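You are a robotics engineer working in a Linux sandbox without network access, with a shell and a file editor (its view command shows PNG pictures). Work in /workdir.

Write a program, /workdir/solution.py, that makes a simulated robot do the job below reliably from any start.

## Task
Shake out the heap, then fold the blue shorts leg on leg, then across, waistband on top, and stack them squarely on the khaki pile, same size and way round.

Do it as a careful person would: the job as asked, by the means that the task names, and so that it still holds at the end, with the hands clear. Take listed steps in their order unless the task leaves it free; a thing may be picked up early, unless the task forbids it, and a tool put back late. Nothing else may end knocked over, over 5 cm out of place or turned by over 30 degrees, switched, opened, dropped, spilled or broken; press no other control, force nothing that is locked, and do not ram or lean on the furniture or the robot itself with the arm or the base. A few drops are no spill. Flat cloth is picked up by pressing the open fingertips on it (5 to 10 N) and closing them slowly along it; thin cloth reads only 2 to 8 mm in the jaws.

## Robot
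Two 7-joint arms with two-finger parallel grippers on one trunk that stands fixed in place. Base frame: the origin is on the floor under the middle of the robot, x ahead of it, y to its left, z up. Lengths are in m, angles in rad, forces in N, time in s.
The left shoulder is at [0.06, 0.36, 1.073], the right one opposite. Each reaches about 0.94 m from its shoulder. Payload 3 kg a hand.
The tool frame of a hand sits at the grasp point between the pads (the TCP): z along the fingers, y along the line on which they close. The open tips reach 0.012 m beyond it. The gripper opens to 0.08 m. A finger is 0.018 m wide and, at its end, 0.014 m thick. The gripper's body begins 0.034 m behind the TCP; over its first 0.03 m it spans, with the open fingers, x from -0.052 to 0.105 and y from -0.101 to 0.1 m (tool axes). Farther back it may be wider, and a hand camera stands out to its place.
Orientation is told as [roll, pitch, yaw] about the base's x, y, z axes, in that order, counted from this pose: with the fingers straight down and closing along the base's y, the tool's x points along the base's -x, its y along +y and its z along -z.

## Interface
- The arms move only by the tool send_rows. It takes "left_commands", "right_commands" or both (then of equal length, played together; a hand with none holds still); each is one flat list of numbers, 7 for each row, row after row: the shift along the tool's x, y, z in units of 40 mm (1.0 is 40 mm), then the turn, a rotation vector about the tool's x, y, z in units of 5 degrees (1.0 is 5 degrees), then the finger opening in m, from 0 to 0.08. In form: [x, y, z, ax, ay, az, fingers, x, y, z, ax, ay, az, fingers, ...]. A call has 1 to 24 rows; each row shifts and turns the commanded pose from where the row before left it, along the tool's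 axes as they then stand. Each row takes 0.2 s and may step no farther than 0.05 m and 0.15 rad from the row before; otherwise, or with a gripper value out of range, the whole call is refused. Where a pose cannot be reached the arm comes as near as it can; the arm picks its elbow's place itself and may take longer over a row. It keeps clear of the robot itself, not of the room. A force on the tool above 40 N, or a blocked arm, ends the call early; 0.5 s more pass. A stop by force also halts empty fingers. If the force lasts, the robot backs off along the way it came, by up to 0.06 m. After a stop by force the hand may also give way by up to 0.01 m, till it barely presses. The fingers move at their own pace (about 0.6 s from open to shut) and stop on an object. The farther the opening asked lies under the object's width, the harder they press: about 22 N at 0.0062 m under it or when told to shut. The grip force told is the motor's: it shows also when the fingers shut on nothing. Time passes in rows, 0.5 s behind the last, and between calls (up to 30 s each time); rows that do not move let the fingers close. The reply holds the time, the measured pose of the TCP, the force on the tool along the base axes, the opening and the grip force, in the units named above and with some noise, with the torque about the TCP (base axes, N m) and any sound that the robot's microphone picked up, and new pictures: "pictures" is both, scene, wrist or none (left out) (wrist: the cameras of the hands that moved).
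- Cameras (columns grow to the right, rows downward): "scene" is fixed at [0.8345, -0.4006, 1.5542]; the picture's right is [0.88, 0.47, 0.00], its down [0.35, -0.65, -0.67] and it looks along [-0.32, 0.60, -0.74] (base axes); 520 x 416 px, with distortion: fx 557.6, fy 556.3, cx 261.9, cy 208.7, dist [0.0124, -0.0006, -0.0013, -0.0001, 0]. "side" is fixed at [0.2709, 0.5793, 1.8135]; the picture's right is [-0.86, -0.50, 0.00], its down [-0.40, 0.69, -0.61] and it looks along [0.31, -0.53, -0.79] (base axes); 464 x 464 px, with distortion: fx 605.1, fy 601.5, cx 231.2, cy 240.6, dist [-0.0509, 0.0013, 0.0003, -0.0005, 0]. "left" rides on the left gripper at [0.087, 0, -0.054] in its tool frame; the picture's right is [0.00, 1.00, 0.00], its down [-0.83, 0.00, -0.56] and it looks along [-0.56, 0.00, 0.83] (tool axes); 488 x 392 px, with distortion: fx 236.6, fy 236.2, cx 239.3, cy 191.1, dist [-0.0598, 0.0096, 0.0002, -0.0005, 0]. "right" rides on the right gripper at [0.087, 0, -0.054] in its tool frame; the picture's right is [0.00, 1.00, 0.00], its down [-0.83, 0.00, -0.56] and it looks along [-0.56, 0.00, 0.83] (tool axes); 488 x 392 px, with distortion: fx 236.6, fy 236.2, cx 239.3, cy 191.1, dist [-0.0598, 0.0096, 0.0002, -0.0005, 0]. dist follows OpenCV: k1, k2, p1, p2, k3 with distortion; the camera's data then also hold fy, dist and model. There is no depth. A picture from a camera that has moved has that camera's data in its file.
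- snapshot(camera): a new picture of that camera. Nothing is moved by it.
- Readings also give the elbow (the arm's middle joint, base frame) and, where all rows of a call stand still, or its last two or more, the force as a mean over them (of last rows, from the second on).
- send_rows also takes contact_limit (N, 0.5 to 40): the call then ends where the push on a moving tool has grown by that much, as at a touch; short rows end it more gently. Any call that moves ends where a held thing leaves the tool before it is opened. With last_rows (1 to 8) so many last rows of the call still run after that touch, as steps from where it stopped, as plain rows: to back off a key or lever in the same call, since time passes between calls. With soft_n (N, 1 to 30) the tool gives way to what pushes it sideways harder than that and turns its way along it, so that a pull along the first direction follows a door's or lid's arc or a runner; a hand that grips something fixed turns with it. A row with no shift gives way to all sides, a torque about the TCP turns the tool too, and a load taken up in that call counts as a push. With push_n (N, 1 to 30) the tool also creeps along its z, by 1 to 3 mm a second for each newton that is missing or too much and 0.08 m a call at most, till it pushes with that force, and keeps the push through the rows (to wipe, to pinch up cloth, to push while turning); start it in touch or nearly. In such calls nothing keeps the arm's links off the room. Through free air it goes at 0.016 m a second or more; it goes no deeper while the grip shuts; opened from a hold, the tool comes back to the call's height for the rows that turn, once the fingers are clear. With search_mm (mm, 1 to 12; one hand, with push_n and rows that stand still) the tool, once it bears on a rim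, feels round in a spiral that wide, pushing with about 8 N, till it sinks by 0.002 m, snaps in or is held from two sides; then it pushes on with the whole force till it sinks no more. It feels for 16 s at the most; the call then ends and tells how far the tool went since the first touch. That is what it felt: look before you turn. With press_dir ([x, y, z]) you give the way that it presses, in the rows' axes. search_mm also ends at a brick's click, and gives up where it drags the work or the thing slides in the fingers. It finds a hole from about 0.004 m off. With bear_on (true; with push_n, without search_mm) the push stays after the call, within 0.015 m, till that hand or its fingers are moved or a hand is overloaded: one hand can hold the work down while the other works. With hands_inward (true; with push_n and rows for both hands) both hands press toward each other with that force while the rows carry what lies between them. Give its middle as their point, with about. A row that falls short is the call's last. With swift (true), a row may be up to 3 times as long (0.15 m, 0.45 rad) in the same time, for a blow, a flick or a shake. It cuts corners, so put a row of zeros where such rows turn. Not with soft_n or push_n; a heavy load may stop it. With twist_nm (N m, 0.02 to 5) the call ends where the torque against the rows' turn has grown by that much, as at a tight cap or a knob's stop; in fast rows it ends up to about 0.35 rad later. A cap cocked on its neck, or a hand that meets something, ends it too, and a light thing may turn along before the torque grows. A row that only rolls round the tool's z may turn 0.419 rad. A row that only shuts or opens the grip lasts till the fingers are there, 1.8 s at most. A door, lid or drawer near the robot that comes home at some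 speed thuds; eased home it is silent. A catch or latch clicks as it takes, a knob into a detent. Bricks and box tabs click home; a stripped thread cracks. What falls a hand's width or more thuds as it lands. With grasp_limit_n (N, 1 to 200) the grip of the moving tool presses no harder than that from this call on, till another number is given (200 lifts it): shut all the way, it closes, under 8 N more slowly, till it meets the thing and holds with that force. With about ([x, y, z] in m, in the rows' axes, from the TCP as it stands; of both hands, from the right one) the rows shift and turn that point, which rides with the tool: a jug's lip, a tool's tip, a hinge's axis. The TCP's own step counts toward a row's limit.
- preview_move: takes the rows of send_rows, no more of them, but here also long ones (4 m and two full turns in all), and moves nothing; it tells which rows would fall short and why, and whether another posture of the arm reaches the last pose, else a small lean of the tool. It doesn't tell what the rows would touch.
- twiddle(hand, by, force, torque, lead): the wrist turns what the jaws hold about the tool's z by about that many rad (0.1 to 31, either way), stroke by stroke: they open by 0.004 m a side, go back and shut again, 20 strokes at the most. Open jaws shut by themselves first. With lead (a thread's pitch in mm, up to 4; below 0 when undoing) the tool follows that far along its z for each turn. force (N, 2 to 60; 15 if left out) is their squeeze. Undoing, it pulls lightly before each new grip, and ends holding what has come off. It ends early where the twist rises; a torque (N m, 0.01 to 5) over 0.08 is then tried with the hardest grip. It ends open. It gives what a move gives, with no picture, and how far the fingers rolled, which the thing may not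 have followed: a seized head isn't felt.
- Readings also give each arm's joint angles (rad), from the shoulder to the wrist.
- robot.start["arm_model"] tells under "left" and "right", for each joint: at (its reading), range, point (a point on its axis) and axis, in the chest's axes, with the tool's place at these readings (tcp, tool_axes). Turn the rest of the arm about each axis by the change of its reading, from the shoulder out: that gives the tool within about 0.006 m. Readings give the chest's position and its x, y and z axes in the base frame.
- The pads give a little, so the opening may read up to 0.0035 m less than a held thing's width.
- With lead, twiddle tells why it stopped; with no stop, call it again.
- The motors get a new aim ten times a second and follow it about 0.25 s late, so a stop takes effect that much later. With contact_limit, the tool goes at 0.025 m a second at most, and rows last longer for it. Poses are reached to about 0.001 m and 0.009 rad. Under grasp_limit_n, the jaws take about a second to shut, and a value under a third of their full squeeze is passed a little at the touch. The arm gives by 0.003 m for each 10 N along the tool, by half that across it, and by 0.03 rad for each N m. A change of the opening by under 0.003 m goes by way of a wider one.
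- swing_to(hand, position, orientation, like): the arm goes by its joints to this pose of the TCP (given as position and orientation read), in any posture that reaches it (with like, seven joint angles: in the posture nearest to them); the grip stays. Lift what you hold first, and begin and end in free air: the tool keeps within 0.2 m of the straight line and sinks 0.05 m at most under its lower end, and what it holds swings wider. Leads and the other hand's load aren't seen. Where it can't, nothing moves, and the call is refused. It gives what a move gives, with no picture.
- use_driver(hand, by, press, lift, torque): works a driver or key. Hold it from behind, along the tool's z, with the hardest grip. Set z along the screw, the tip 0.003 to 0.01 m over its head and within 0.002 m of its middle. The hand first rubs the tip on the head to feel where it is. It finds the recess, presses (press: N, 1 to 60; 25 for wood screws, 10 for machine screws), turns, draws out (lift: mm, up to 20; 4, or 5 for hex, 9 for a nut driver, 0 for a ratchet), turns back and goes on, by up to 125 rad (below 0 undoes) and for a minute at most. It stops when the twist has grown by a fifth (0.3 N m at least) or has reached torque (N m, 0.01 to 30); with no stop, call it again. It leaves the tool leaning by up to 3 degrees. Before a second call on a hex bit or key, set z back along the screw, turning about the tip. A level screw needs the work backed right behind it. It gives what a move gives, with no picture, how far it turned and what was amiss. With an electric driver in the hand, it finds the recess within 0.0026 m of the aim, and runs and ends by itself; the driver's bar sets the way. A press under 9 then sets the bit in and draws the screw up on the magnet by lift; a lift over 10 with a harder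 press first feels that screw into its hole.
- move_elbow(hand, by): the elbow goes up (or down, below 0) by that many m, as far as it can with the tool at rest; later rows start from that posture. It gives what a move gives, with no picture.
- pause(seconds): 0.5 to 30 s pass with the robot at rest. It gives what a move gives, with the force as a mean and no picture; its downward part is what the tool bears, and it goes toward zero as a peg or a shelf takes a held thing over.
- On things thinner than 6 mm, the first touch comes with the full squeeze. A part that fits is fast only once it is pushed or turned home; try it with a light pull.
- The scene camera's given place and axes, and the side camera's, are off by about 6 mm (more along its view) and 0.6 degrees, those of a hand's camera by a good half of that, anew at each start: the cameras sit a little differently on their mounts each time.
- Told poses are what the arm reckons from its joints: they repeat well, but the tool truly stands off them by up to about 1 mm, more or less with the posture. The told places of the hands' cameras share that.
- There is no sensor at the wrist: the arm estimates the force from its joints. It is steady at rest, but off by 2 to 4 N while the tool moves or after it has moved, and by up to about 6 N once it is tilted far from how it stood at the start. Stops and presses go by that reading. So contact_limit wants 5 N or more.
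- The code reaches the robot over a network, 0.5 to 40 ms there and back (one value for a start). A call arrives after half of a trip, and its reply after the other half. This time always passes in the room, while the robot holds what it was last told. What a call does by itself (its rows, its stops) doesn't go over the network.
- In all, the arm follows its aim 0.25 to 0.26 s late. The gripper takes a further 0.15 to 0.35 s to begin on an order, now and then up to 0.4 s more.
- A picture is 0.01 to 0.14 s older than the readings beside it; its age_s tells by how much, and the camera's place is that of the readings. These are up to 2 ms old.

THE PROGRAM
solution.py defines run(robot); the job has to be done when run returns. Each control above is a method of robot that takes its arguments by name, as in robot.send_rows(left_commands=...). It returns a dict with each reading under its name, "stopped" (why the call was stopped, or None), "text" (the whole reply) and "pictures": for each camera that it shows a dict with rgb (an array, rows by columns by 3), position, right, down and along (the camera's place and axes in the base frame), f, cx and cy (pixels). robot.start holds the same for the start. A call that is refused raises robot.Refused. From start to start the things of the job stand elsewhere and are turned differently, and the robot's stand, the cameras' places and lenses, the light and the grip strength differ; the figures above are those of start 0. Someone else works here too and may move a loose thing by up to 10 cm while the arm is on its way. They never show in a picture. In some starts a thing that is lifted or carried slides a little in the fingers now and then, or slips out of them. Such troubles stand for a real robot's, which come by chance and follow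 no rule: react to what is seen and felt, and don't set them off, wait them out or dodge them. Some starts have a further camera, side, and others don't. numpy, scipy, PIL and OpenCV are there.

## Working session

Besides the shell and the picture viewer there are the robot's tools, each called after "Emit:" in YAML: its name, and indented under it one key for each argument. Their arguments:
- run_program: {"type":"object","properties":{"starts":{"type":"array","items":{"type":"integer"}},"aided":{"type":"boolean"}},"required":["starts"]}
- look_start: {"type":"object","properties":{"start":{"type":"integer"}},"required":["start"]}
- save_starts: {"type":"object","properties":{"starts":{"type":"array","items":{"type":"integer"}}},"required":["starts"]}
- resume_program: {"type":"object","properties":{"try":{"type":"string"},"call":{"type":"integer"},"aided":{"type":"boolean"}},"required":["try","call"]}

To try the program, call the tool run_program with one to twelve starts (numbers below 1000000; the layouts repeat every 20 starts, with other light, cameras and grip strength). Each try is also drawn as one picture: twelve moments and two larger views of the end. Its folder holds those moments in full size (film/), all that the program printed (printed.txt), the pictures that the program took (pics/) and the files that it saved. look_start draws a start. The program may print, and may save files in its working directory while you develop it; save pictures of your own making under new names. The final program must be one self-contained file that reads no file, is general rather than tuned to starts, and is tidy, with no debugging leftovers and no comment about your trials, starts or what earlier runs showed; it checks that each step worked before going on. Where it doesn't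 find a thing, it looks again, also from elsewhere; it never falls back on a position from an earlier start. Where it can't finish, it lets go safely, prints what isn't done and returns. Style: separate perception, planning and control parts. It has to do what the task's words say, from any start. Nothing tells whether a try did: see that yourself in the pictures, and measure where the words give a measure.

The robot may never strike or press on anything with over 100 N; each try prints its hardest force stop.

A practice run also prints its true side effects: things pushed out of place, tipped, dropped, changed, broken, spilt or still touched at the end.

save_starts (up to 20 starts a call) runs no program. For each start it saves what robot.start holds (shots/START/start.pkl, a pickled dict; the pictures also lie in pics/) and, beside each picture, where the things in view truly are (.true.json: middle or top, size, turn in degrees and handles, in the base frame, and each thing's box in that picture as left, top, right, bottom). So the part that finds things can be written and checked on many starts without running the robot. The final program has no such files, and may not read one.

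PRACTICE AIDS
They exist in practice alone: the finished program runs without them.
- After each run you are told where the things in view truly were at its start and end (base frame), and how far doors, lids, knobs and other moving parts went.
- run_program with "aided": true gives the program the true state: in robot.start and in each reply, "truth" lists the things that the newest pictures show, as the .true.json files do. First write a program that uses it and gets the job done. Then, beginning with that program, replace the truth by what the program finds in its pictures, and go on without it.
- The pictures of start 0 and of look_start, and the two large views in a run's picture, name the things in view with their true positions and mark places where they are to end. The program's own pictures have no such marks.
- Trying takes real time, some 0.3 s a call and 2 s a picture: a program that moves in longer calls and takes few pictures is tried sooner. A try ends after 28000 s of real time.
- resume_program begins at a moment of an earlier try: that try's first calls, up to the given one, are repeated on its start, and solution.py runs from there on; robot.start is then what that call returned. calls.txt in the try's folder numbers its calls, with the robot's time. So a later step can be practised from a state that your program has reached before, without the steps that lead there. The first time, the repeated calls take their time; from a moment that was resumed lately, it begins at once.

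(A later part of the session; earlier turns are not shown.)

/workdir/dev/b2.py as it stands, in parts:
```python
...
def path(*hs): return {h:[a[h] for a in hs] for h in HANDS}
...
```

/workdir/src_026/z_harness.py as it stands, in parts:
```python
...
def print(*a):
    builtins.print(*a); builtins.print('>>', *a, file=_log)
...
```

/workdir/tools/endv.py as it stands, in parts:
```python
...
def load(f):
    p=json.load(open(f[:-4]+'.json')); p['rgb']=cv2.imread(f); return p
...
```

```bash
cd /workdir; cat src/b_see.py src/c_plan.py; cat src/z_harness.py dev/stop2.py
```

```text
# ======================================================================================
# Perception
# ======================================================================================

CELL = 0.002
GRID_CORNER = np.array([0.18, -0.30])
GRID = np.stack(np.meshgrid(np.arange(420), np.arange(620), indexing="ij"), -1) * CELL + GRID_CORNER
ON_TABLE = (GRID[..., 0] > TABLE_NEAR + 0.015) & (GRID[..., 1] > TABLE_RIGHT + 0.015)
SPREAD_AREA = 0.175
BLUE_COLDNESS, KHAKI_COLDNESS = 0.35, 0.11
FINGERS_IN_PICTURE = np.array([[0, 392], [0, 360], [105, 245], [168, 245], [168, 325], [110, 362],
                               [375, 362], [312, 325], [312, 245], [380, 245], [488, 360], [488, 392]])


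def project(picture, points):
    """The pixels of points in the base frame; points behind the camera land outside the picture."""
    axes = np.array([picture["right"], picture["down"], picture["along"]], float)
    local = (points - np.array(picture["position"])) @ axes.T
    depth = np.maximum(local[..., 2], 1e-6)
    x, y = np.clip(local[..., 0] / depth, -3, 3), np.clip(local[..., 1] / depth, -3, 3)
    k1, k2, p1, p2, k3 = picture.get("dist", [0.0] * 5)
    r2 = np.minimum(x * x + y * y, 4.0)
    radial = 1 + r2 * (k1 + r2 * (k2 + r2 * k3))
    u = picture["f"] * (x * radial + 2 * p1 * x * y + p2 * (r2 + 2 * x * x)) + picture["cx"]
    v = picture.get("fy", picture["f"]) * (y * radial + p1 * (r2 + 2 * y * y) + 2 * p2 * x * y) + picture["cy"]
    return u.astype(np.float32), v.astype(np.float32)


def largest_patch(mask):
    """The connected part of a mask that covers most of the table, with its specks and small holes closed."""
    mask = cv2.morphologyEx(mask.astype(np.uint8), cv2.MORPH_OPEN, np.ones((3, 3), np.uint8))
    count, labels = cv2.connectedComponents(mask)
    sizes = np.bincount(labels[ON_TABLE], minlength=count + 1)[1:]
    if sizes.max() * CELL ** 2 < 0.001:
        return np.zeros(mask.shape, bool)
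    patch = (labels == 1 + sizes.argmax()).astype(np.uint8)
    _, gaps = cv2.connectedComponents(1 - cv2.morphologyEx(patch, cv2.MORPH_CLOSE, np.ones((3, 3), np.uint8)))
    return (gaps == 0) | (np.bincount(gaps.ravel())[gaps] * CELL ** 2 < 0.002)


def sample(field, points, order=1):
    return map_coordinates(field, ((points - GRID_CORNER) / CELL).T, order=order, mode="nearest")


class Fit(NamedTuple):
    frame: Frame
    typical: float
    worst: float


class Silhouette:
    """What a thing covers, seen from above, and the part of the table about which nothing is known."""

    def __init__(self, mask, hidden):
        self.points = GRID[mask]
        self.area = len(self.points) * CELL ** 2
        inside = cv2.distanceTransform(mask.astype(np.uint8), cv2.DIST_L2, cv2.DIST_MASK_PRECISE)
        outside = cv2.distanceTransform((~mask).astype(np.uint8), cv2.DIST_L2, cv2.DIST_MASK_PRECISE)
        self.distance = np.where(mask, 0.5 - inside, np.minimum(outside - 0.5, 500)) * CELL
        self.hidden = cv2.dilate(hidden.astype(np.uint8), np.ones((7, 7), np.uint8))
        self.rim = GRID[mask & (inside < 1.5) & (self.hidden == 0)]

    @property
    def middle(self):
        return self.points.mean(0)

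    def tip(self, toward, near=None, within=0.07):
        """The point that lies farthest in a direction, of all points or of those near a place."""
        points = self.points
        if near is not None:
            points = points[np.linalg.norm(points - near, axis=1) < within]
        if not len(points):
            raise Setback("a corner of the shorts is not where their outline puts it")
        reach = points @ unit(toward)
        front = points[reach > reach.max() - 0.003]
        return front[np.linalg.norm(front - np.median(front, 0), axis=1).argmin()]

    def inward(self, point):
        """The direction from a point on the rim into the cloth around it."""
        return unit(self.points[np.linalg.norm(self.points - point, axis=1) < 0.06].mean(0) - point)

    def cover(self, point, radius):
        """The share of a disc that is covered."""
        return np.sum(np.linalg.norm(self.points - point, axis=1) < radius) * CELL ** 2 / (np.pi * radius ** 2)

    def edge(self, start, toward):
        """Where a straight line from a point on the cloth leaves the cloth."""
        line = start + np.arange(0, 0.45, 0.001)[:, None] * unit(toward)
        return line[np.argmax(sample(self.distance, line) > 0)]

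    def fit(self, outline, guess):
        """Shifts and turns an outline from a guess until it lies on the rim."""
        def placed(pose):
            return Frame(pose[:2], pose[2]).to_base(outline)

        pose = np.r_[guess.origin, guess.heading]
        for scale in (0.02, 0.004):
            shown = sample(self.hidden, placed(pose), order=0) == 0
            if shown.mean() < 0.3:
                return Fit(guess, np.inf, np.inf)
            pose = least_squares(lambda p: sample(self.distance, placed(p)[shown]), pose, loss="cauchy",
                                 f_scale=scale, x_scale=[0.01, 0.01, 0.05], max_nfev=30).x
        misses = np.abs(sample(self.distance, placed(pose)[shown]))
        return Fit(Frame(pose[:2], wrap(pose[2])), misses.mean(), misses.max())

    def fit_whole(self, shape, headings):
        """The best fit of a closed shape; cloth outside the shape counts as a miss too."""
        outline = along_outline(shape)
        polygon = np.float32(shape)
        moments = cv2.moments(polygon)
        middle = np.array([moments["m10"], moments["m01"]]) / moments["m00"]
        guesses = [Frame(Frame(self.middle, heading).to_base(-middle), heading) for heading in headings]
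        best = min((self.fit(outline, guess) for guess in guesses), key=lambda fit: fit.typical)
        beyond = [-cv2.pointPolygonTest(polygon, (float(x), float(y)), True)
                  for x, y in best.frame.to_own(self.rim[::3])]
        return best._replace(worst=max([best.worst] + beyond))


class View:
    """The pictures of the hand cameras, laid flat on the table at a height, or at one for each cell.

    Colour is told by how much colder it is than the wood of the table, which cancels a camera's cast.
    """

    def __init__(self, pictures, height=TABLE_Z + 0.004):
        plane = np.dstack([GRID, np.broadcast_to(height, GRID.shape[:2])])
        nearest = np.full(GRID.shape[:2], np.inf)
        self.coldness = np.zeros(GRID.shape[:2], np.float32)
        for picture in pictures:
            rgb = cv2.GaussianBlur(picture["rgb"].astype(np.float32), (0, 0), 0.8)
            clear = cv2.fillPoly(np.ones(rgb.shape[:2], np.uint8), [FINGERS_IN_PICTURE], 0)
            u, v = project(picture, plane)
            shown = cv2.remap(clear, u, v, cv2.INTER_NEAREST) > 0
            if not (shown & ON_TABLE).any():
                continue
            warmth = cv2.remap((rgb[..., 0] - rgb[..., 2]) / (rgb[..., 0] + rgb[..., 2] + 10), u, v,
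                               cv2.INTER_LINEAR, borderMode=cv2.BORDER_REPLICATE)
            distance = np.linalg.norm(plane - np.array(picture["position"]), axis=-1)
            better = shown & (distance < nearest)
            self.coldness[better] = np.percentile(warmth[shown & ON_TABLE], 80) - warmth[better]
            nearest[better] = distance[better]
        self.seen = np.isfinite(nearest)
        self.blue = largest_patch(self.coldness > BLUE_COLDNESS)
        self.shorts = Silhouette(self.blue, ~self.seen)

    def pile(self):
        hidden = ~self.seen | (cv2.dilate(self.blue.astype(np.uint8), np.ones((5, 5), np.uint8)) > 0)
        return Silhouette(largest_patch(ON_TABLE & ~hidden & (self.coldness > KHAKI_COLDNESS)), hidden)


def beside_pile(pile, points):
    """How far points are from the pile's footprint; zero on it."""
    return np.linalg.norm(np.maximum(np.abs(pile.to_own(points)) - PILE_HALF_SIZE, 0), axis=-1)


def draped_height(pile):
    """The height of the rim of a pack that lies on the pile, on the table or across both."""
    return TABLE_Z + 0.01 + (PILE_TOP - TABLE_Z) * np.clip(1 - beside_pile(pile, GRID) / 0.08, 0, 1)


def find_pile(view, last=None):
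    """The frame of the pile's top garment, or None; the last known frame helps when it is part covered."""
    pile = view.pile()
    if pile.area < 0.015:
        return None
    if last is not None and pile.area < 0.055:
        fit = pile.fit(along_outline(FOLDED_SHAPE), last)
    else:
        fit = pile.fit_whole(FOLDED_SHAPE, np.radians(np.arange(-180, 180, 30)))
    return fit.frame if fit.typical < 0.008 else None


def find_flat(shorts, leeway):
    """The frame of shorts that lie spread out with the waistband away from the robot, or None."""
    if shorts.area < SPREAD_AREA:
        return None
    fit = shorts.fit_whole(FLAT_SHAPE, [0.0])
    return fit.frame if fit.typical < 0.007 * leeway and fit.worst < 0.028 * leeway else None


def is_tucked(shorts):
    """Whether spread shorts lack so much of their length that the waistband must be folded over."""
    middle = shorts.middle
    return shorts.edge(middle + 0.1 * X_AXIS, X_AXIS)[0] - shorts.tip(-X_AXIS)[0] < 0.44


def find_half(shorts):
    """The frame of shorts that lie leg on leg, or None."""
    if not 0.085 < shorts.area < 0.135:
        return None
    fit = shorts.fit_whole(HALF_SHAPE, [0.0])
    return fit.frame if fit.typical < 0.008 and fit.worst < 0.045 else None


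def find_pack(shorts):
    """The frame of shorts that are folded like those on the pile, or None."""
    if not 0.05 < shorts.area < 0.095:
        return None
    fit = shorts.fit_whole(FOLDED_SHAPE, np.radians([-20, 0, 20]))
    return fit.frame if fit.typical < 0.012 and fit.worst < 0.04 else None


def find_waistband(shorts, facing):
    """The left and right end of a bare waistband on the side of the shorts that faces that way, or None."""
    for turn, spread in np.radians([(0, 30), (12, 30), (-12, 30), (0, 18), (12, 18), (-12, 18)]):
        ends = [shorts.tip(direction(facing + turn + side * spread)) for side in (1, -1)]
        ends.sort(key=lambda end: -end[1])
        chord = np.linspace(*ends, 40)
        straight = np.abs(sample(shorts.distance, chord)).max() < 0.038
        pointed = all(shorts.cover(end, 0.045) < 0.44 for end in ends)
        if straight and pointed and 0.30 < np.linalg.norm(ends[0] - ends[1]) < 0.41:
            return ends
    return None


def find_diagonal(shorts):
    """The left and right hem corner of shorts that were laid down by a hem and a waist corner, or None.

    The free hem corner then lies nearest to the robot, more than a side seam's length from the held one.
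    """
    near = shorts.tip(-X_AXIS)
    left, right = (shorts.tip(direction(side * np.radians(55))) for side in (1, -1))
    corners = max((left, near), (near, right), key=lambda pair: np.linalg.norm(pair[0] - pair[1]))
    return corners if shorts.area > 0.08 and np.linalg.norm(corners[0] - corners[1]) > 0.53 else None


def edge_errors(shorts, pile):
    """How far the far, left, near and right edge of the shorts lie outside those of the pile."""
    own = pile.to_own(shorts.points)
    return np.r_[own.max(0), -own.min(0)] - np.tile(PILE_HALF_SIZE, 2)


# ======================================================================================
# Planning
# ======================================================================================

WORK_Y = 0.135
LEAST_REACH = 0.335
LEAST_STRETCH, FULL_STRETCH = 0.205, 0.712
HEM_SPAN = 0.55
WAIST_SPAN = 0.345
# Leans in degrees, in the order of choice; below zero the camera's side dips toward the table.
LEANS = (0, 6, -6, 12, -12, 18, -18, 26, 34)
# The way of a hand that trails the shorts over the table, as (x, y, z, lean).
TRAILS = {"left": [(0.46, -0.02, 1.52, 55), (0.48, -0.08, 1.43, 47), (0.49, 0.05, 1.25, 20), (0.50, 0.45, 1.11, 0)],
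          "right": [(0.42, 0.24, 1.52, 55), (0.43, 0.30, 1.43, 47), (0.46, 0.18, 1.25, 20), (0.50, -0.17, 1.11, 0)]}
SHAKE_CENTRE = np.array([0.42, WORK_Y, 1.27])
FLAPS = 2 * [(0.07, 0.0, 0.05), (-0.03, 0.0, -0.04)] + 2 * [(0.0, 0.06, 0.02), (0.0, -0.06, -0.02)]
BILLOWS = [(0.16, 0.0, 0.04), (-0.02, 0.0, 0.0), (0.16, 0.0, 0.04)]
CROSS_FOLD = 0.254
CROSS_SLANT = np.radians(-2.8)
LAY_TRAVEL = 0.241
FOLD_HOLD = np.array([-0.110, 0.113])
FOLD_SLANT = np.radians(-1.8)
FOLD_SPAN = 0.2
PILE_TURN_RADIUS = 0.33
PILE_CLEARANCE = 0.018


class Way(NamedTuple):
    """A waypoint of one hand; what is left out stays as it is."""
    position: Optional[np.ndarray] = None
    rotation: Optional[np.ndarray] = None
    opening: Optional[float] = None


class Pinch(NamedTuple):
    """Open fingertips set on the cloth, how far the hand shifts while they close, and how much lower the
    cloth may lie than planned."""
    position: np.ndarray
    rotation: np.ndarray
    opening: float
    shift: np.ndarray
    doubt: float


class Lay(NamedTuple):
    """How shorts in both hands are shaken, as shifts of the pair, and laid down, as (x, height, lean)."""
    strokes: list
    profile: list
    y: float


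class PileSide(NamedTuple):
    """A straight side of the pile in its own frame, and how far a hand that pushes there leans back."""
    middle: tuple
    slant: float
    lean: float


# Shorts held by two tips hang down unevenly and have to stop swinging before they touch the table.
BY_TIPS = Lay(FLAPS, 8 * [(0.29, 0.50, 0)] + [(0.30, 0.41, 0), (0.71, 0.09, 10), (0.79, 0.025, 15)], WORK_Y + 0.012)
BY_WAIST = Lay(FLAPS + BILLOWS, [(0.30, 0.47, 0), (0.30, 0.39, 0), (0.68, 0.08, 10), (0.76, 0.025, 15)], WORK_Y + 0.005)
LEFT_SIDE = PileSide((0.0, 0.158), np.radians(-1.5), 0.0)
RIGHT_SIDE = PileSide((-0.025, -0.147), np.radians(-6), 24.0)


def reach_of(hand, point):
    return np.linalg.norm(point[:2] - SHOULDER[hand])


def stretch(hand, position, rotation):
    """How far the wrist joint is from the shoulder in a pose of the tool."""
    flange = position - HAND_LENGTH * rotation[:, 2] - at(SHOULDER[hand], SHOULDER_Z)
    along = flange @ rotation[:, 2]
    return np.hypot(along, np.linalg.norm(flange - along * rotation[:, 2]) - WRIST_OFFSET)


def above(hand, position, height):
    """A place over a position, moved out a little where the elbow would have to fold too far."""
    lack = max(0.0, LEAST_REACH - reach_of(hand, position)) * min(1.0, height / 0.07)
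    return position + at(lack * unit(position[:2] - SHOULDER[hand]), height)


def camera_out(hand):
    """The yaw at which the fingers close along x and the camera is on the hand's own side."""
    return -SIDE[hand] * np.pi / 2


def outward(hand, point, degrees):
    return leaning(upright(camera_out(hand)), np.asarray(point[:2]) - SHOULDER[hand], degrees)


def in_step(*poses):
    """The paths of both hands from a series of poses of the pair."""
    return {hand: [pose[hand] for pose in poses] for hand in HANDS}


def level_rotation(hand, point, yaw):
    """The least lean that brings a point in reach, about the closing line, so that both tips touch together."""
    def lack(rotation):
        value = stretch(hand, at(point, TABLE_Z + FINGERTIP), rotation)
        return max(0.0, value - FULL_STRETCH, LEAST_STRETCH - value)

    return min((leaning(upright(yaw), upright(yaw)[:2, 0], degrees) for degrees in LEANS), key=lack)


def fingertips(point, rotation, opening):
    return point[:2] + np.outer([-1, 1], rotation[:2, 1]) * (opening / 2 + 0.007)


def plan_pinch(point, rotation, opening, pile, thickness, shift=(0.0, 0.0)):
    over_pile = beside_pile(pile, fingertips(point, rotation, opening)).min() < PILE_CLEARANCE
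    height = thickness + (PILE_TOP if over_pile else TABLE_Z)
    position = at(point - FINGERTIP * rotation[:2, 2], height + FINGERTIP + 0.0025)
    return Pinch(position, rotation, opening, at(shift, 0.0), height - TABLE_Z)


def is_sound(hand, pinch, pile):
    """Whether the arm gets there and both fingertips bear on the table, or both on the pile."""
    tips = fingertips(pinch.position + FINGERTIP * pinch.rotation[:, 2], pinch.rotation, pinch.opening)
    on_table = (tips > [TABLE_NEAR + 0.012, TABLE_RIGHT + 0.005]).all()
    level = beside_pile(pile, tips).min() > PILE_CLEARANCE or (np.abs(pile.to_own(tips)) < PILE_HALF_SIZE - 0.02).all()
    return on_table and level and LEAST_STRETCH <= stretch(hand, pinch.position, pinch.rotation) <= FULL_STRETCH + 0.001


def first_sound(hand, options, pile, thickness):
    """The first sound pinch among options given as (point, yaw, opening), or None."""
    pinches = (plan_pinch(point, level_rotation(hand, point, yaw), opening, pile, thickness)
               for point, yaw, opening in options)
    return next((pinch for pinch in pinches if is_sound(hand, pinch, pile)), None)


def plan_edge_pinch(hand, edge, inward, bite, yaw_near, pile, thickness, overhang=0.008):
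    """The inner finger keeps its place on the cloth while the outer one brings the edge to it."""
    inward = unit(inward)
    point = edge + inward * (bite - overhang) / 2
    rotation = level_rotation(hand, point, wrap(angle_of(inward) - np.pi / 2, yaw_near, np.pi))
    opening = bite + overhang
    return plan_pinch(point, rotation, opening, pile, thickness, inward * (opening / 2 - 0.003))


def plan_tip_pinch(hand, shorts, tip, pile, thickness, bite=0.025, turns=(-1.57, 1.57)):
    """The fingers close across a tip of the cloth; at an edge of the table or the pile, askew or farther in.

    The turns bound the yaw, counted from that of camera_out toward the robot's front.
    """
    inward, side = shorts.inward(tip), SIDE[hand]
    across = side * wrap(angle_of(inward) - camera_out(hand), 0.0, np.pi)
    options = [(tip + (bite + deeper) * inward, camera_out(hand) + side * np.clip(across + askew, *turns), opening)
               for deeper in (0.0, 0.01, 0.02, 0.035, 0.05) for opening in (0.06, 0.045)
               for askew in (0.0, 0.5, -0.5, 1.0, -1.0)]
    return first_sound(hand, options, pile, thickness)


def plan_first_pinch(shorts, pile, misses):
    """The hand and the pinch for the most outlying tip that can be reached."""
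    tips = sorted((shorts.tip(direction(angle)) for angle in np.radians(np.arange(0, 360, 15))),
                  key=lambda tip: -np.linalg.norm(tip - shorts.middle))
    for tip in tips[4 * misses:] + list(shorts.points[::200]):
        for hand in ("right", "left") if tip[1] < WORK_Y + 0.1 else ("left",):
            if pinch := plan_tip_pinch(hand, shorts, tip, pile, 0.02, 0.035 + 0.015 * misses):
                return hand, pinch
    raise Setback("no part of the shorts is in reach")


def plan_middle_pinch(shorts, pile, misses):
    """The hand and the pinch for a place well inside the cloth, which holds wherever its rim may hang."""
    points = shorts.points[np.argsort(sample(shorts.distance, shorts.points))][400 * misses::50]
    pinch = first_sound("left", [(point, camera_out("left"), 0.06) for point in points[:100]], pile, 0.02)
    return ("left", pinch) if pinch else plan_first_pinch(shorts, pile, misses)


def plan_trail(hand, lower):
    """Lifts the shorts clear, then draws them to the hand's own side so that their lowest tip trails out."""
    drops = (0.0, lower / 2, lower, lower)
    return [Way(np.array([x, y, z - drop]), outward(hand, (x, y), lean))
            for (x, y, z, lean), drop in zip(TRAILS[hand], drops)]


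def plan_tail_pinch(hand, shorts, pile, misses):
    """The pinch for the trailing tip of shorts that the other hand holds up."""
    tip = shorts.tip(SIDE[hand] * Y_AXIS)
    pinch = plan_tip_pinch(hand, shorts, tip, pile, 4 * LAYER, bite=0.025 + 0.012 * misses, turns=(-0.6, 0.9))
    if pinch is None:
        raise Setback("the tip of the shorts does not lie free on the table")
    return pinch


def plan_waist_pinch(hand, shorts, end, other_end, pile):
    """The outer finger stands just beyond the waistband, so that none of it is left to flop over."""
    along = unit(other_end - end)
    inward = np.array([-along[1], along[0]])
    inward *= np.sign(inward @ (shorts.middle - end))
    yaw = wrap(angle_of(along), camera_out(hand))
    options = [(shorts.edge(end + offset * along + 0.02 * inward, -inward) + depth * inward, yaw, 0.05)
               for offset in (0.02, 0.035, 0.05) for depth in (0.019, 0.03, 0.042)]
    return first_sound(hand, options, pile, 2 * LAYER)


def spread_pose(centre, span, lean=0.0):
    return {hand: Way(centre + at(SIDE[hand] * span / 2 * Y_AXIS, 0.0),
                      leaning(upright(camera_out(hand)), X_AXIS, lean))
            for hand in HANDS}


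def plan_shake(lay, span):
    """Flaps the hanging shorts to and fro and from side to side, which opens edges that have curled in."""
    return in_step(*(spread_pose(SHAKE_CENTRE + stroke, span) for stroke in lay.strokes + [(0.0, 0.0, 0.0)]))


def plan_spread_lay(lay, span):
    """Sets the lower edge down at the table's near side and lays the rest away from the robot."""
    return in_step(*(spread_pose((x, lay.y, TABLE_Z + height), span, lean) for x, height, lean in lay.profile))


def is_in_reach(flat):
    return abs(flat.heading) < np.radians(10) and np.abs(flat.origin - [0.80, WORK_Y]).max() < 0.04


def plan_leg_fold(shorts, flat, pile):
    """Pinches at the left hip and the left hem corner, and where each hand sets its part down."""
    ahead, left = flat.ahead, flat.left
    hip_line = flat.to_base([min(-0.09, 0.71 - flat.origin[0]), 0.0])
    hips = [shorts.edge(hip_line, side * left) for side in (1, -1)]
    hems = [shorts.tip(side * left - ahead, flat.to_base([-0.46, side * 0.30])) for side in (1, -1)]
    pinches = {"left": plan_edge_pinch("left", hips[0], -left, 0.03, 0.0, pile, 2 * LAYER),
               "right": plan_edge_pinch("right", hems[0], ahead - left, 0.04, np.radians(225), pile, 2 * LAYER, 0.0)}
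    goals = {"left": Way(at(hips[1] + 0.032 * left, TABLE_Z + 0.03),
                         leaning(upright(flat.heading), left + 0.6 * ahead, 14)),
             "right": Way(at(hems[1] + 0.016 * ahead + 0.029 * left, TABLE_Z + 0.035),
                          leaning(upright(flat.heading + np.radians(135)), ahead + left, 25))}
    return pinches, goals


def plan_arc(start, goal, steps=16):
    height = 0.42 * np.linalg.norm(goal.position - start.position)
    shares = (1 - np.cos(np.linspace(0, np.pi, steps + 1)[1:])) / 2
    return [Way(start.position + share * (goal.position - start.position)
                + [0, 0, height * max(np.sin(np.pi * share), 0.0) ** 0.8],
                blend(start.rotation, goal.rotation, share)) for share in shares]


def fold_pose(line, span, z, forward, splay):
    """Both hands on the cross fold, the right one at the line's origin; splayed so that the forearms stay apart."""
    pose = {}
    for hand, y, tilt, spread in zip(HANDS, (span, 0.0), forward, splay):
        rotation = leaning(upright(line.heading + camera_out(hand)), -SIDE[hand] * line.left, spread)
        pose[hand] = Way(at(line.to_base([0.0, y]), z), leaning(rotation, line.ahead, tilt))
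    return pose


def plan_cross_line(half):
    """The line of the cross fold, slanted so that the hem corner comes to lie as far out as the pile is wide."""
    return Frame(half.to_base([-CROSS_FOLD, -0.09]), half.heading + CROSS_SLANT)


def plan_cross_pinches(shorts, line, pile):
    """Wide pinches through all layers, near both ends of the line of the cross fold."""
    rotations = fold_pose(line, 0.0, TABLE_Z, (0, 0), (6, 11))
    return {hand: plan_pinch(shorts.edge(line.origin, SIDE[hand] * line.left) - SIDE[hand] * 0.037 * line.left,
                             rotations[hand].rotation, 0.076, pile, 4 * LAYER, SIDE[hand] * 0.003 * line.ahead)
            for hand in HANDS}


def plan_cross_lift(line, span):
    higher = Frame(line.to_base([0.025, 0.0]), line.heading)
    return in_step(fold_pose(line, span, 0.87, (0, 0), (8, 11)),
                   fold_pose(higher, span, 1.09, (10, 10), (12, 12)))


def plan_cross_lay(span, pile):
    """Carries the hanging pack over the far side of the pile and lays it toward the robot."""
    def pose(out, height, forward):
        left_hand = Frame(pile.to_base(FOLD_HOLD + [out, 0.0]), pile.heading + FOLD_SLANT)
        line = Frame(left_hand.to_base([0.0, -span]), left_hand.heading)
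        return fold_pose(line, span, PILE_TOP + height, forward, (8, 15))

    carry = in_step(pose(LAY_TRAVEL - 0.05, 0.32, (38, 52)), pose(LAY_TRAVEL, 0.30, (45, 55)))
    lay = in_step(pose(LAY_TRAVEL, 0.255, (45, 55)), pose(0.19, 0.18, (45, 50)), pose(0.115, 0.12, (35, 43)),
                  pose(0.04, 0.06, (20, 34)), pose(0.0, 0.036, (15, 30)))
    return carry, lay


def lay_stretch(pile):
    """How far the right arm has to stretch to lay the pack on a pile."""
    return max(stretch("right", *way[:2]) for paths in plan_cross_lay(FOLD_SPAN, pile) for way in paths["right"])


def plan_stacking_place(pile):
    """The nearest place to slide the pile to that the right arm can lay the pack on; a turn shortens the way."""
    turn = np.clip(np.radians(-14) - pile.heading, np.radians(-28), 0.0)
    way = direction(pile.heading + turn / 2 - np.pi / 2)
    for distance in np.arange(0.02, 0.4, 0.005):
        place = Frame(pile.origin + distance * way, pile.heading + max(turn, -distance / PILE_TURN_RADIUS))
        if lay_stretch(place) < FULL_STRETCH - 0.014:
            break
    return place


def plan_pile_push(pile, goal, side):
    """The way down beside the pile, the push along an arc and the shift back from it, for both open fingertips.

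    A hand that leans back keeps its body clear of what lies on the pile.
    """
    def inward(frame):
        return direction(frame.heading + side.slant - np.copysign(np.pi / 2, side.middle[1]))

    def pose(frame, gap=0.0, lift=0.0):
        rotation = leaning(upright(frame.heading + side.slant - np.pi / 2), inward(frame), side.lean)
        tip = at(frame.to_base(side.middle) - (FINGER_HALF_WIDTH + gap) * inward(frame),
                 TABLE_Z + 0.005 + FINGER_HALF_WIDTH * np.sin(np.radians(side.lean)) + lift)
        return Way(tip - FINGERTIP * rotation[:, 2], rotation, OPEN)

    chord, turn = goal.origin - pile.origin, wrap(goal.heading - pile.heading)
    bulge = turn / 2 * np.array([chord[1], -chord[0]])
    arc = [Frame(pile.origin + share * chord + share * (1 - share) * bulge, pile.heading + share * turn)
           for share in np.linspace(0, 1, 9)]
    return [pose(pile, 0.03, lift) for lift in (0.14, 0.04, 0.0)], [pose(frame) for frame in arc], -0.03 * inward(goal)


def is_clear_of(shorts, pile):
    """Whether the shorts leave room for a hand at the right side of the pile."""
    return beside_pile(pile, shorts.points).min() > 0.08


# ---- development harness ----
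import time, pickle, builtins
_log = open('log.txt', 'a', buffering=1)
_state = dict(n=0, k=0, T=None, K=None)
def print(*a):
    builtins.print(*a); builtins.print('>>', *a, file=_log)
class _Spy:
    def __init__(s, r):
        s._r = r; s.start = r.start; s.Refused = r.Refused; s._note(r.start)
    def _note(s, o):
        for t in o.get('truth', []):
            if 'blue' in t['name']:
                if t != _state['T']: builtins.print('   T', t['own_corners'], 'neck', t['neck'], 'open', t['lies_open'], 'top', t['top_z'], file=_log)
                _state['T'] = t
            elif 'khaki' in t['name'] and t['centre'][2] > 0.766: _state['K'] = t
    def __getattr__(s, name):
        def f(**kw):
            t = time.time(); _state['n'] += 1
            L = getattr(s._r, name)(**kw)
            if name != 'snapshot':
                nr = len(kw.get('left_commands', kw.get('right_commands', []))) // 7
                builtins.print(f"#{_state['n']} {name[:4]} {nr}r real {time.time()-t:.0f} t {L['clock']} L{L['left_position']} g{L['left_finger_gap']} F{L['left_wrist_force']} R{L['right_position']} g{L['right_finger_gap']} F{L['right_wrist_force']}", file=_log)
                builtins.print('   q', L['left_joint angles'], L['right_joint angles'], file=_log)
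                for l in L['text'].split('\n'):
                    if not l.startswith(('left', 'right', 'chest', 'clock', 'taken', 'stops so')): builtins.print('    |', l[:300], file=_log)
            s._note(L)
            return L
        return f
_pictures = Arms.pictures
def _pics(self, hands):
    out = _pictures(self, hands); _state['k'] += 1
    pickle.dump(dict(pics=dict(zip(hands, out)), truth=_state['T'], khaki=_state['K'], call=_state['n']), open(f"k{_state['k']:02d}_{_state['step']}.pkl", 'wb'))
    builtins.print('KEEP', _state['k'], _state['step'], 'after call', _state['n'], file=_log)
    return out
Arms.pictures = _pics
def _wrap(name):
    f = getattr(Job, name)
    def g(self, *a, **k):
        _state['step'] = name.replace('_', '') + (self.stage.name if name == 'assess' else ''); builtins.print('STEP', name, 'after call', _state['n'], 't', self.arms.reading['clock'], file=_log)
        if name != 'assess': builtins.print('step', name, round(self.arms.reading['clock']))
        if _STOP(name, self): raise Lost('dev stop')
        return f(self, *a, **k)
    g.__name__ = name; setattr(Job, name, g)
for _n in ('assess', 'pick_up', 'shake_out', 'spread_by_hems', 'spread_by_waistband', 'fold_legs', 'fold_across', 'fetch_pile', 'check_stack', 'return_pile', 'move_aside'): _wrap(_n)
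_jrun = Job.run
def _jr(self):
    if self.arms.reading['clock'] > 1 and _RESUME: _RESUME(self)
    return _jrun(self)
Job.run = _jr
_RESUME = None
_run = run
def run(robot):
    _run(_Spy(robot))
_STOP = lambda name, job: False
def _STOP(name, job):
    t = job.arms.reading['clock']
    return t > dict(pick_up=380, shake_out=400, spread_by_hems=450, spread_by_waistband=490, fold_legs=520, fold_across=560).get(name, 1e9)
```

```bash
cd /workdir; python - <<'E'
from PIL import Image, ImageDraw
import os
W,H=390,312
im=Image.new('RGB',(W*5,H*4))
for s in range(20):
    a=Image.open(f'shots/{s}/pics/000_scene.png').convert('RGB').resize((W,H))
    ImageDraw.Draw(a).text((4,4),str(s),fill=(255,0,0))
    im.paste(a,((s%5)*W,(s//5)*H))
im.save('view/a.png')
E
cat shots/6/pics/000_scene.true.json | head -c 2500; grep -n -B4 -A3 leant runs/014_start10/log.txt | cut -c1-220; grep -n -B3 leant runs/025_start7[89]/log.txt runs/025_start83/log.txt runs/025_start87/log.txt | grep "#" | cut -c1-200
```

```text
{"time_s": 0.0, "things": [{"name": "blue work shorts", "centre": [0.557, 0.116, 0.781], "corners": [[0.463, 0.227, 0.762], [0.507, -0.008, 0.755], [0.658, 0.059, 0.787], [0.669, 0.194, 0.751]], "top_z": 0.858, "own_corners": [[0.603, 0.096, 0.752], [0.589, 0.225, 0.751], [0.473, 0.235, 0.755], [0.457, 0.079, 0.752]], "lies_open": 0.19, "neck": [0.53, 0.192, 0.751], "box": [103, 253, 265, 384]}, {"name": "folded khaki shorts", "centre": [0.545, 0.564, 0.774], "size": [0.317, 0.278, 0.016], "yaw": -79.0, "tilt": 0, "foot_top_z": [0.766, 0.782], "box": [54, 153, 193, 235]}, {"name": "folded khaki shorts", "centre": [0.539, 0.568, 0.758], "size": [0.317, 0.278, 0.016], "yaw": -82.0, "tilt": 0, "foot_top_z": [0.747, 0.768], "box": [72, 158, 195, 239]}]}1-   T [[0.361, -0.099, 0.774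], [0.326, -0.15, 0.758], [0.778, -0.048, 0.768], [0.773, -0.005, 0.763]] neck [0.805, 0.138, 0.752] open 0.5 top 0.782 c [0.567, 0.023, 0.757]
2-#1 send 6r real 4 t 112.2 L[0.5002, 0.1702, 0.9991] g0.08 F[-0.9, 0.6, 0.5] R[0.5008, -0.0915, 0.9992] g0.08 F[0.7, -0.3, 2.0]
3-   T [[0.361, -0.099, 0.774], [0.326, -0.15, 0.758], [0.778, -0.048, 0.768], [0.773, -0.005, 0.763]] neck [0.805, 0.138, 0.752] open 0.5 top 0.782 c [0.567, 0.023, 0.757]
4-#2 send 6r real 4 t 115.2 L[0.5339, 0.1311, 0.8114] g0.0499 F[-0.3, -0.3, -0.1] R[0.5361, -0.0773, 0.8109] g0.0499 F[0.4, -0.8, 3.1]
5:    | the left forearm leant on something, up to 12 N
6-    | stopped in row 5 (right hand): the arm was blocked; the commanded pose is now the measured one
7-   T [[0.361, -0.099, 0.774], [0.326, -0.15, 0.758], [0.778, -0.048, 0.768], [0.773, -0.005, 0.763]] neck [0.805, 0.138, 0.752] open 0.5 top 0.782 c [0.567, 0.023, 0.757]
8-    off left [-0.0011  0.0011  0.0429] 0.019
9-    off right [ 0.0011 -0.0023  0.0424] 0.015
10-#3 send 7r real 10 t 116.5 L[0.5356, 0.1316, 0.7696] g0.0299 F[0.2, 1.6, 0.3] R[0.5345, -0.0789, 0.777] g0.0299 F[2.2, -0.2, 0.0]
11:    | the right forearm leant on something, up to 16 N
12-    | stopped in row 4 (right hand): the arm was blocked; the commanded pose is now the measured one
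13-   T [[0.362, -0.098, 0.774], [0.326, -0.15, 0.759], [0.777, -0.047, 0.769], [0.771, -0.004, 0.764]] neck [0.804, 0.139, 0.752] open 0.5 top 0.784 c [0.566, 0.024, 0.756]
14-    off left [-0.0034  0.0016  0.0011] 0.005
runs/025_start78/log.txt-234-#93 send 3r real 3 t 243.9 L[0.6282, 0.4758, 1.1231] g0.0797 F[0.4, -0.9, -2.8] R[0.4198, -0.3405, 1.0976] g0.0801 F[-0.6, -0.5, -0.1]
runs/025_start78/log.txt-242-#95 send 3r real 2 t 246.9 L[0.629, 0.4814, 1.1228] g0.0797 F[1.9, -1.0, -1.8] R[0.4197, -0.3391, 1.0994] g0.0801 F[0.4, -0.2, 0.9]
runs/025_start78/log.txt-247-#96 swin 0r real 2 t 248.7 L[0.6288, 0.4881, 1.1223] g0.0797 F[3.5, 0.2, -2.0] R[0.4198, -0.3392, 1.0995] g0.0801 F[-0.2, -0.1, -0.8]
runs/025_start78/log.txt-253-#98 send 5r real 1 t 249.9 L[0.6402, 0.4403, 1.1217] g0.0797 F[1.8, -0.7, -3.0] R[0.4201, -0.3391, 1.0994] g0.0801 F[-1.5, -0.6, -0.5]
runs/025_start78/log.txt-258-#99 send 3r real 2 t 251.7 L[0.6384, 0.4396, 1.1224] g0.0797 F[1.1, 0.6, -1.8] R[0.4192, -0.3403, 1.0998] g0.0801 F[-0.1, -0.3, 0.0]
runs/025_start78/log.txt-262-#100 send 3r real 1 t 252.6 L[0.6387, 0.4396, 1.1223] g0.0797 F[1.3, 0.8, -1.4] R[0.4198, -0.3405, 1.0996] g0.0801 F[0.4, -0.4, 0.2]
runs/025_start78/log.txt-267-#101 swin 0r real 2 t 254.3 L[0.6275, 0.4394, 1.1215] g0.0797 F[1.5, 1.9, -0.7] R[0.4204, -0.3401, 1.0993] g0.0801 F[-0.1, -0.5, -1.1]
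runs/025_start79/log.txt-232-#92 send 3r real 2 t 231.9 L[0.6353, 0.5244, 1.1164] g0.08 F[-0.9, 0.7, 0.5] R[0.4194, -0.3395, 1.0985] g0.08 F[0.4, 1.1, 0.2]
runs/025_start83/log.txt-195-#78 send 3r real 2 t 206.6 L[0.6356, 0.0088, 1.1185] g0.0799 F[-1.5, 1.3, 0.5] R[0.419, -0.339, 1.1009] g0.0795 F[-1.9, -0.5, 0.3]
runs/025_start87/log.txt-299-#119 send 3r real 2 t 292.1 L[0.6353, 0.0085, 1.1208] g0.0798 F[0.3, 0.7, -0.7] R[0.4198, -0.34, 1.0998] g0.08 F[-1.2, 0.6, 1.1]
runs/025_start87/log.txt-331-#131 send 3r real 2 t 323.0 L[0.6247, 0.513, 1.1217] g0.0796 F[1.0, 0.7, -0.9] R[0.4192, -0.3395, 1.0992] g0.08 F[-0.5, 1.6, 2.5]
runs/025_start87/log.txt-339-#133 send 3r real 1 t 326.2 L[0.6375, 0.5158, 1.1199] g0.0796 F[-0.9, 0.6, -1.1] R[0.4197, -0.3413, 1.0998] g0.08 F[0.0, 0.6, 1.9]
runs/025_start87/log.txt-345-#135 send 5r real 1 t 327.2 L[0.6372, 0.5054, 1.1197] g0.0796 F[0.4, 0.1, -1.2] R[0.4193, -0.3415, 1.0999] g0.08 F[0.1, -0.4, 1.1]
runs/025_start87/log.txt-350-#136 send 3r real 1 t 328.4 L[0.6372, 0.5053, 1.1197] g0.0796 F[0.5, 0.2, -1.0] R[0.4202, -0.3404, 1.1] g0.08 F[-0.7, -0.2, 1.4]
runs/025_start87/log.txt-354-#137 send 3r real 1 t 329.4 L[0.6377, 0.498, 1.1198] g0.0796 F[0.9, -0.4, -0.8] R[0.4201, -0.3407, 1.1001] g0.08 F[-1.2, 0.8, 1.3]
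runs/025_start87/log.txt-359-#138 swin 0r real 2 t 331.1 L[0.626, 0.4961, 1.1182] g0.0796 F[1.0, 1.0, -0.9] R[0.4206, -0.3402, 1.1] g0.08 F[-1.3, 1.0, 1.5]
```

View /workdir/view/a.png

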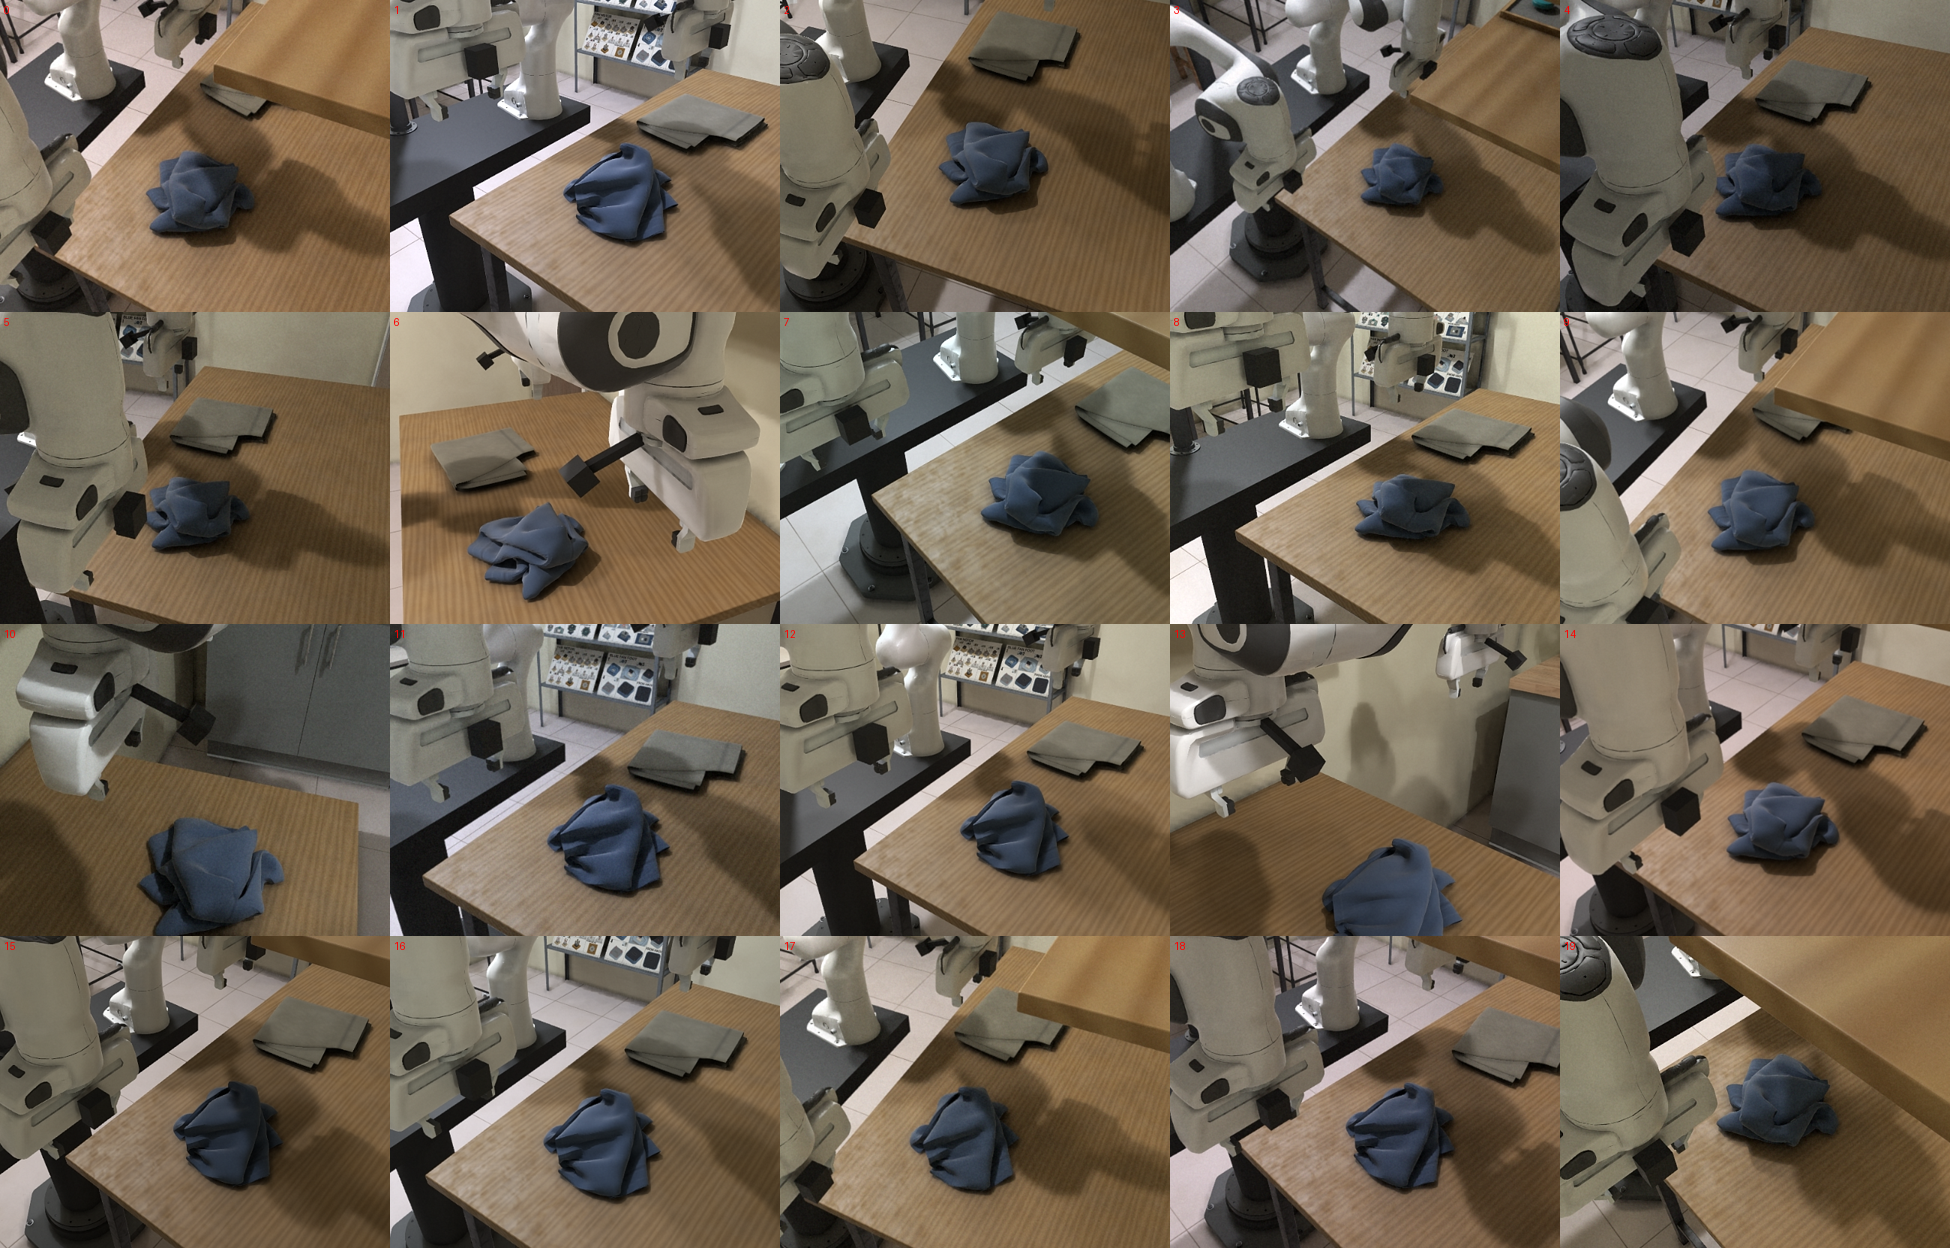

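```bash
cd /workdir; python - <<'E'
from PIL import Image, ImageDraw
import os, json
S=[s for s in range(20) if os.path.exists(f'shots/{s}/pics/000_side.png')]
print(S)
for s in range(20):
    j=json.load(open(f'shots/{s}/pics/000_scene.json')); print(s,[round(x,2) for x in j['position']], end=' ')
    if s in S:
        j=json.load(open(f'shots/{s}/pics/000_side.json')); print([round(x,2) for x in j['position']], [round(x,2) for x in j['along']],end='')
    print()
W=400
im=Image.new('RGB',(W*5,W*((len(S)+4)//5)))
for i,s in enumerate(S):
    a=Image.open(f'shots/{s}/pics/000_side.png').convert('RGB').resize((W,W))
    ImageDraw.Draw(a).text((4,4),str(s),fill=(255,0,0))
    im.paste(a,((i%5)*W,(i//5)*W))
im.save('view/a.png')
im=Image.new('RGB',(1040*2,832*2))
for i,s in enumerate([0,3,9,17]):
    im.paste(Image.open(f'shots/{s}/pics/000_scene.png').convert('RGB').resize((1040,832),Image.LANCZOS),((i%2)*1040,(i//2)*832))
im.save('view/b.png')
E
```

```text
[0, 1, 2, 3, 4, 5, 6, 7, 8, 9, 10, 11, 12, 13, 14, 15, 16, 17, 18, 19]
0 [0.83, -0.4, 1.55] [0.27, 0.58, 1.81] [0.31, -0.53, -0.79]
1 [0.95, -0.51, 1.32] [0.28, 0.51, 1.32] [0.45, -0.71, -0.55]
2 [0.73, -0.48, 1.51] [0.85, -0.98, 2.06] [-0.16, 0.65, -0.74]
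3 [0.98, -0.59, 1.79] [0.71, 0.43, 1.51] [-0.13, -0.63, -0.76]
4 [0.87, -0.52, 1.43] [0.09, 0.9, 1.93] [0.36, -0.63, -0.69]
5 [0.8, -0.6, 1.43] [0.66, 0.51, 1.43] [-0.08, -0.71, -0.7]
6 [0.4, -0.57, 1.36] [0.57, 0.96, 1.55] [0.04, -0.84, -0.54]
7 [0.93, -0.38, 1.5] [0.65, 0.54, 1.44] [-0.03, -0.72, -0.69]
8 [0.97, -0.56, 1.31] [0.27, -0.57, 1.31] [0.43, 0.77, -0.48]
9 [0.85, -0.42, 1.57] [0.53, 0.64, 1.35] [0.17, -0.82, -0.55]
10 [0.45, 0.53, 1.39] [0.97, -0.45, 1.39] [-0.53, 0.62, -0.58]
11 [0.89, -0.5, 1.32] [0.34, 0.58, 1.32] [0.36, -0.75, -0.55]
12 [0.9, -0.58, 1.39] [0.57, 0.56, 1.46] [0.07, -0.72, -0.69]
13 [0.24, 0.56, 1.34] [0.3, -0.49, 1.34] [0.5, 0.71, -0.49]
14 [0.9, -0.45, 1.46] [0.53, 0.55, 1.46] [0.18, -0.7, -0.69]
15 [0.88, -0.43, 1.5] [0.71, 0.47, 1.5] [-0.18, -0.61, -0.77]
16 [0.88, -0.44, 1.42] [0.38, 0.51, 1.47] [0.32, -0.59, -0.74]
17 [0.81, -0.42, 1.55] [0.59, 0.47, 1.53] [0.04, -0.6, -0.8]
18 [0.94, -0.39, 1.48] [0.68, 0.64, 1.31] [-0.1, -0.85, -0.51]
19 [0.92, -0.28, 1.5] [0.58, 0.48, 1.42] [0.13, -0.69, -0.72]
```

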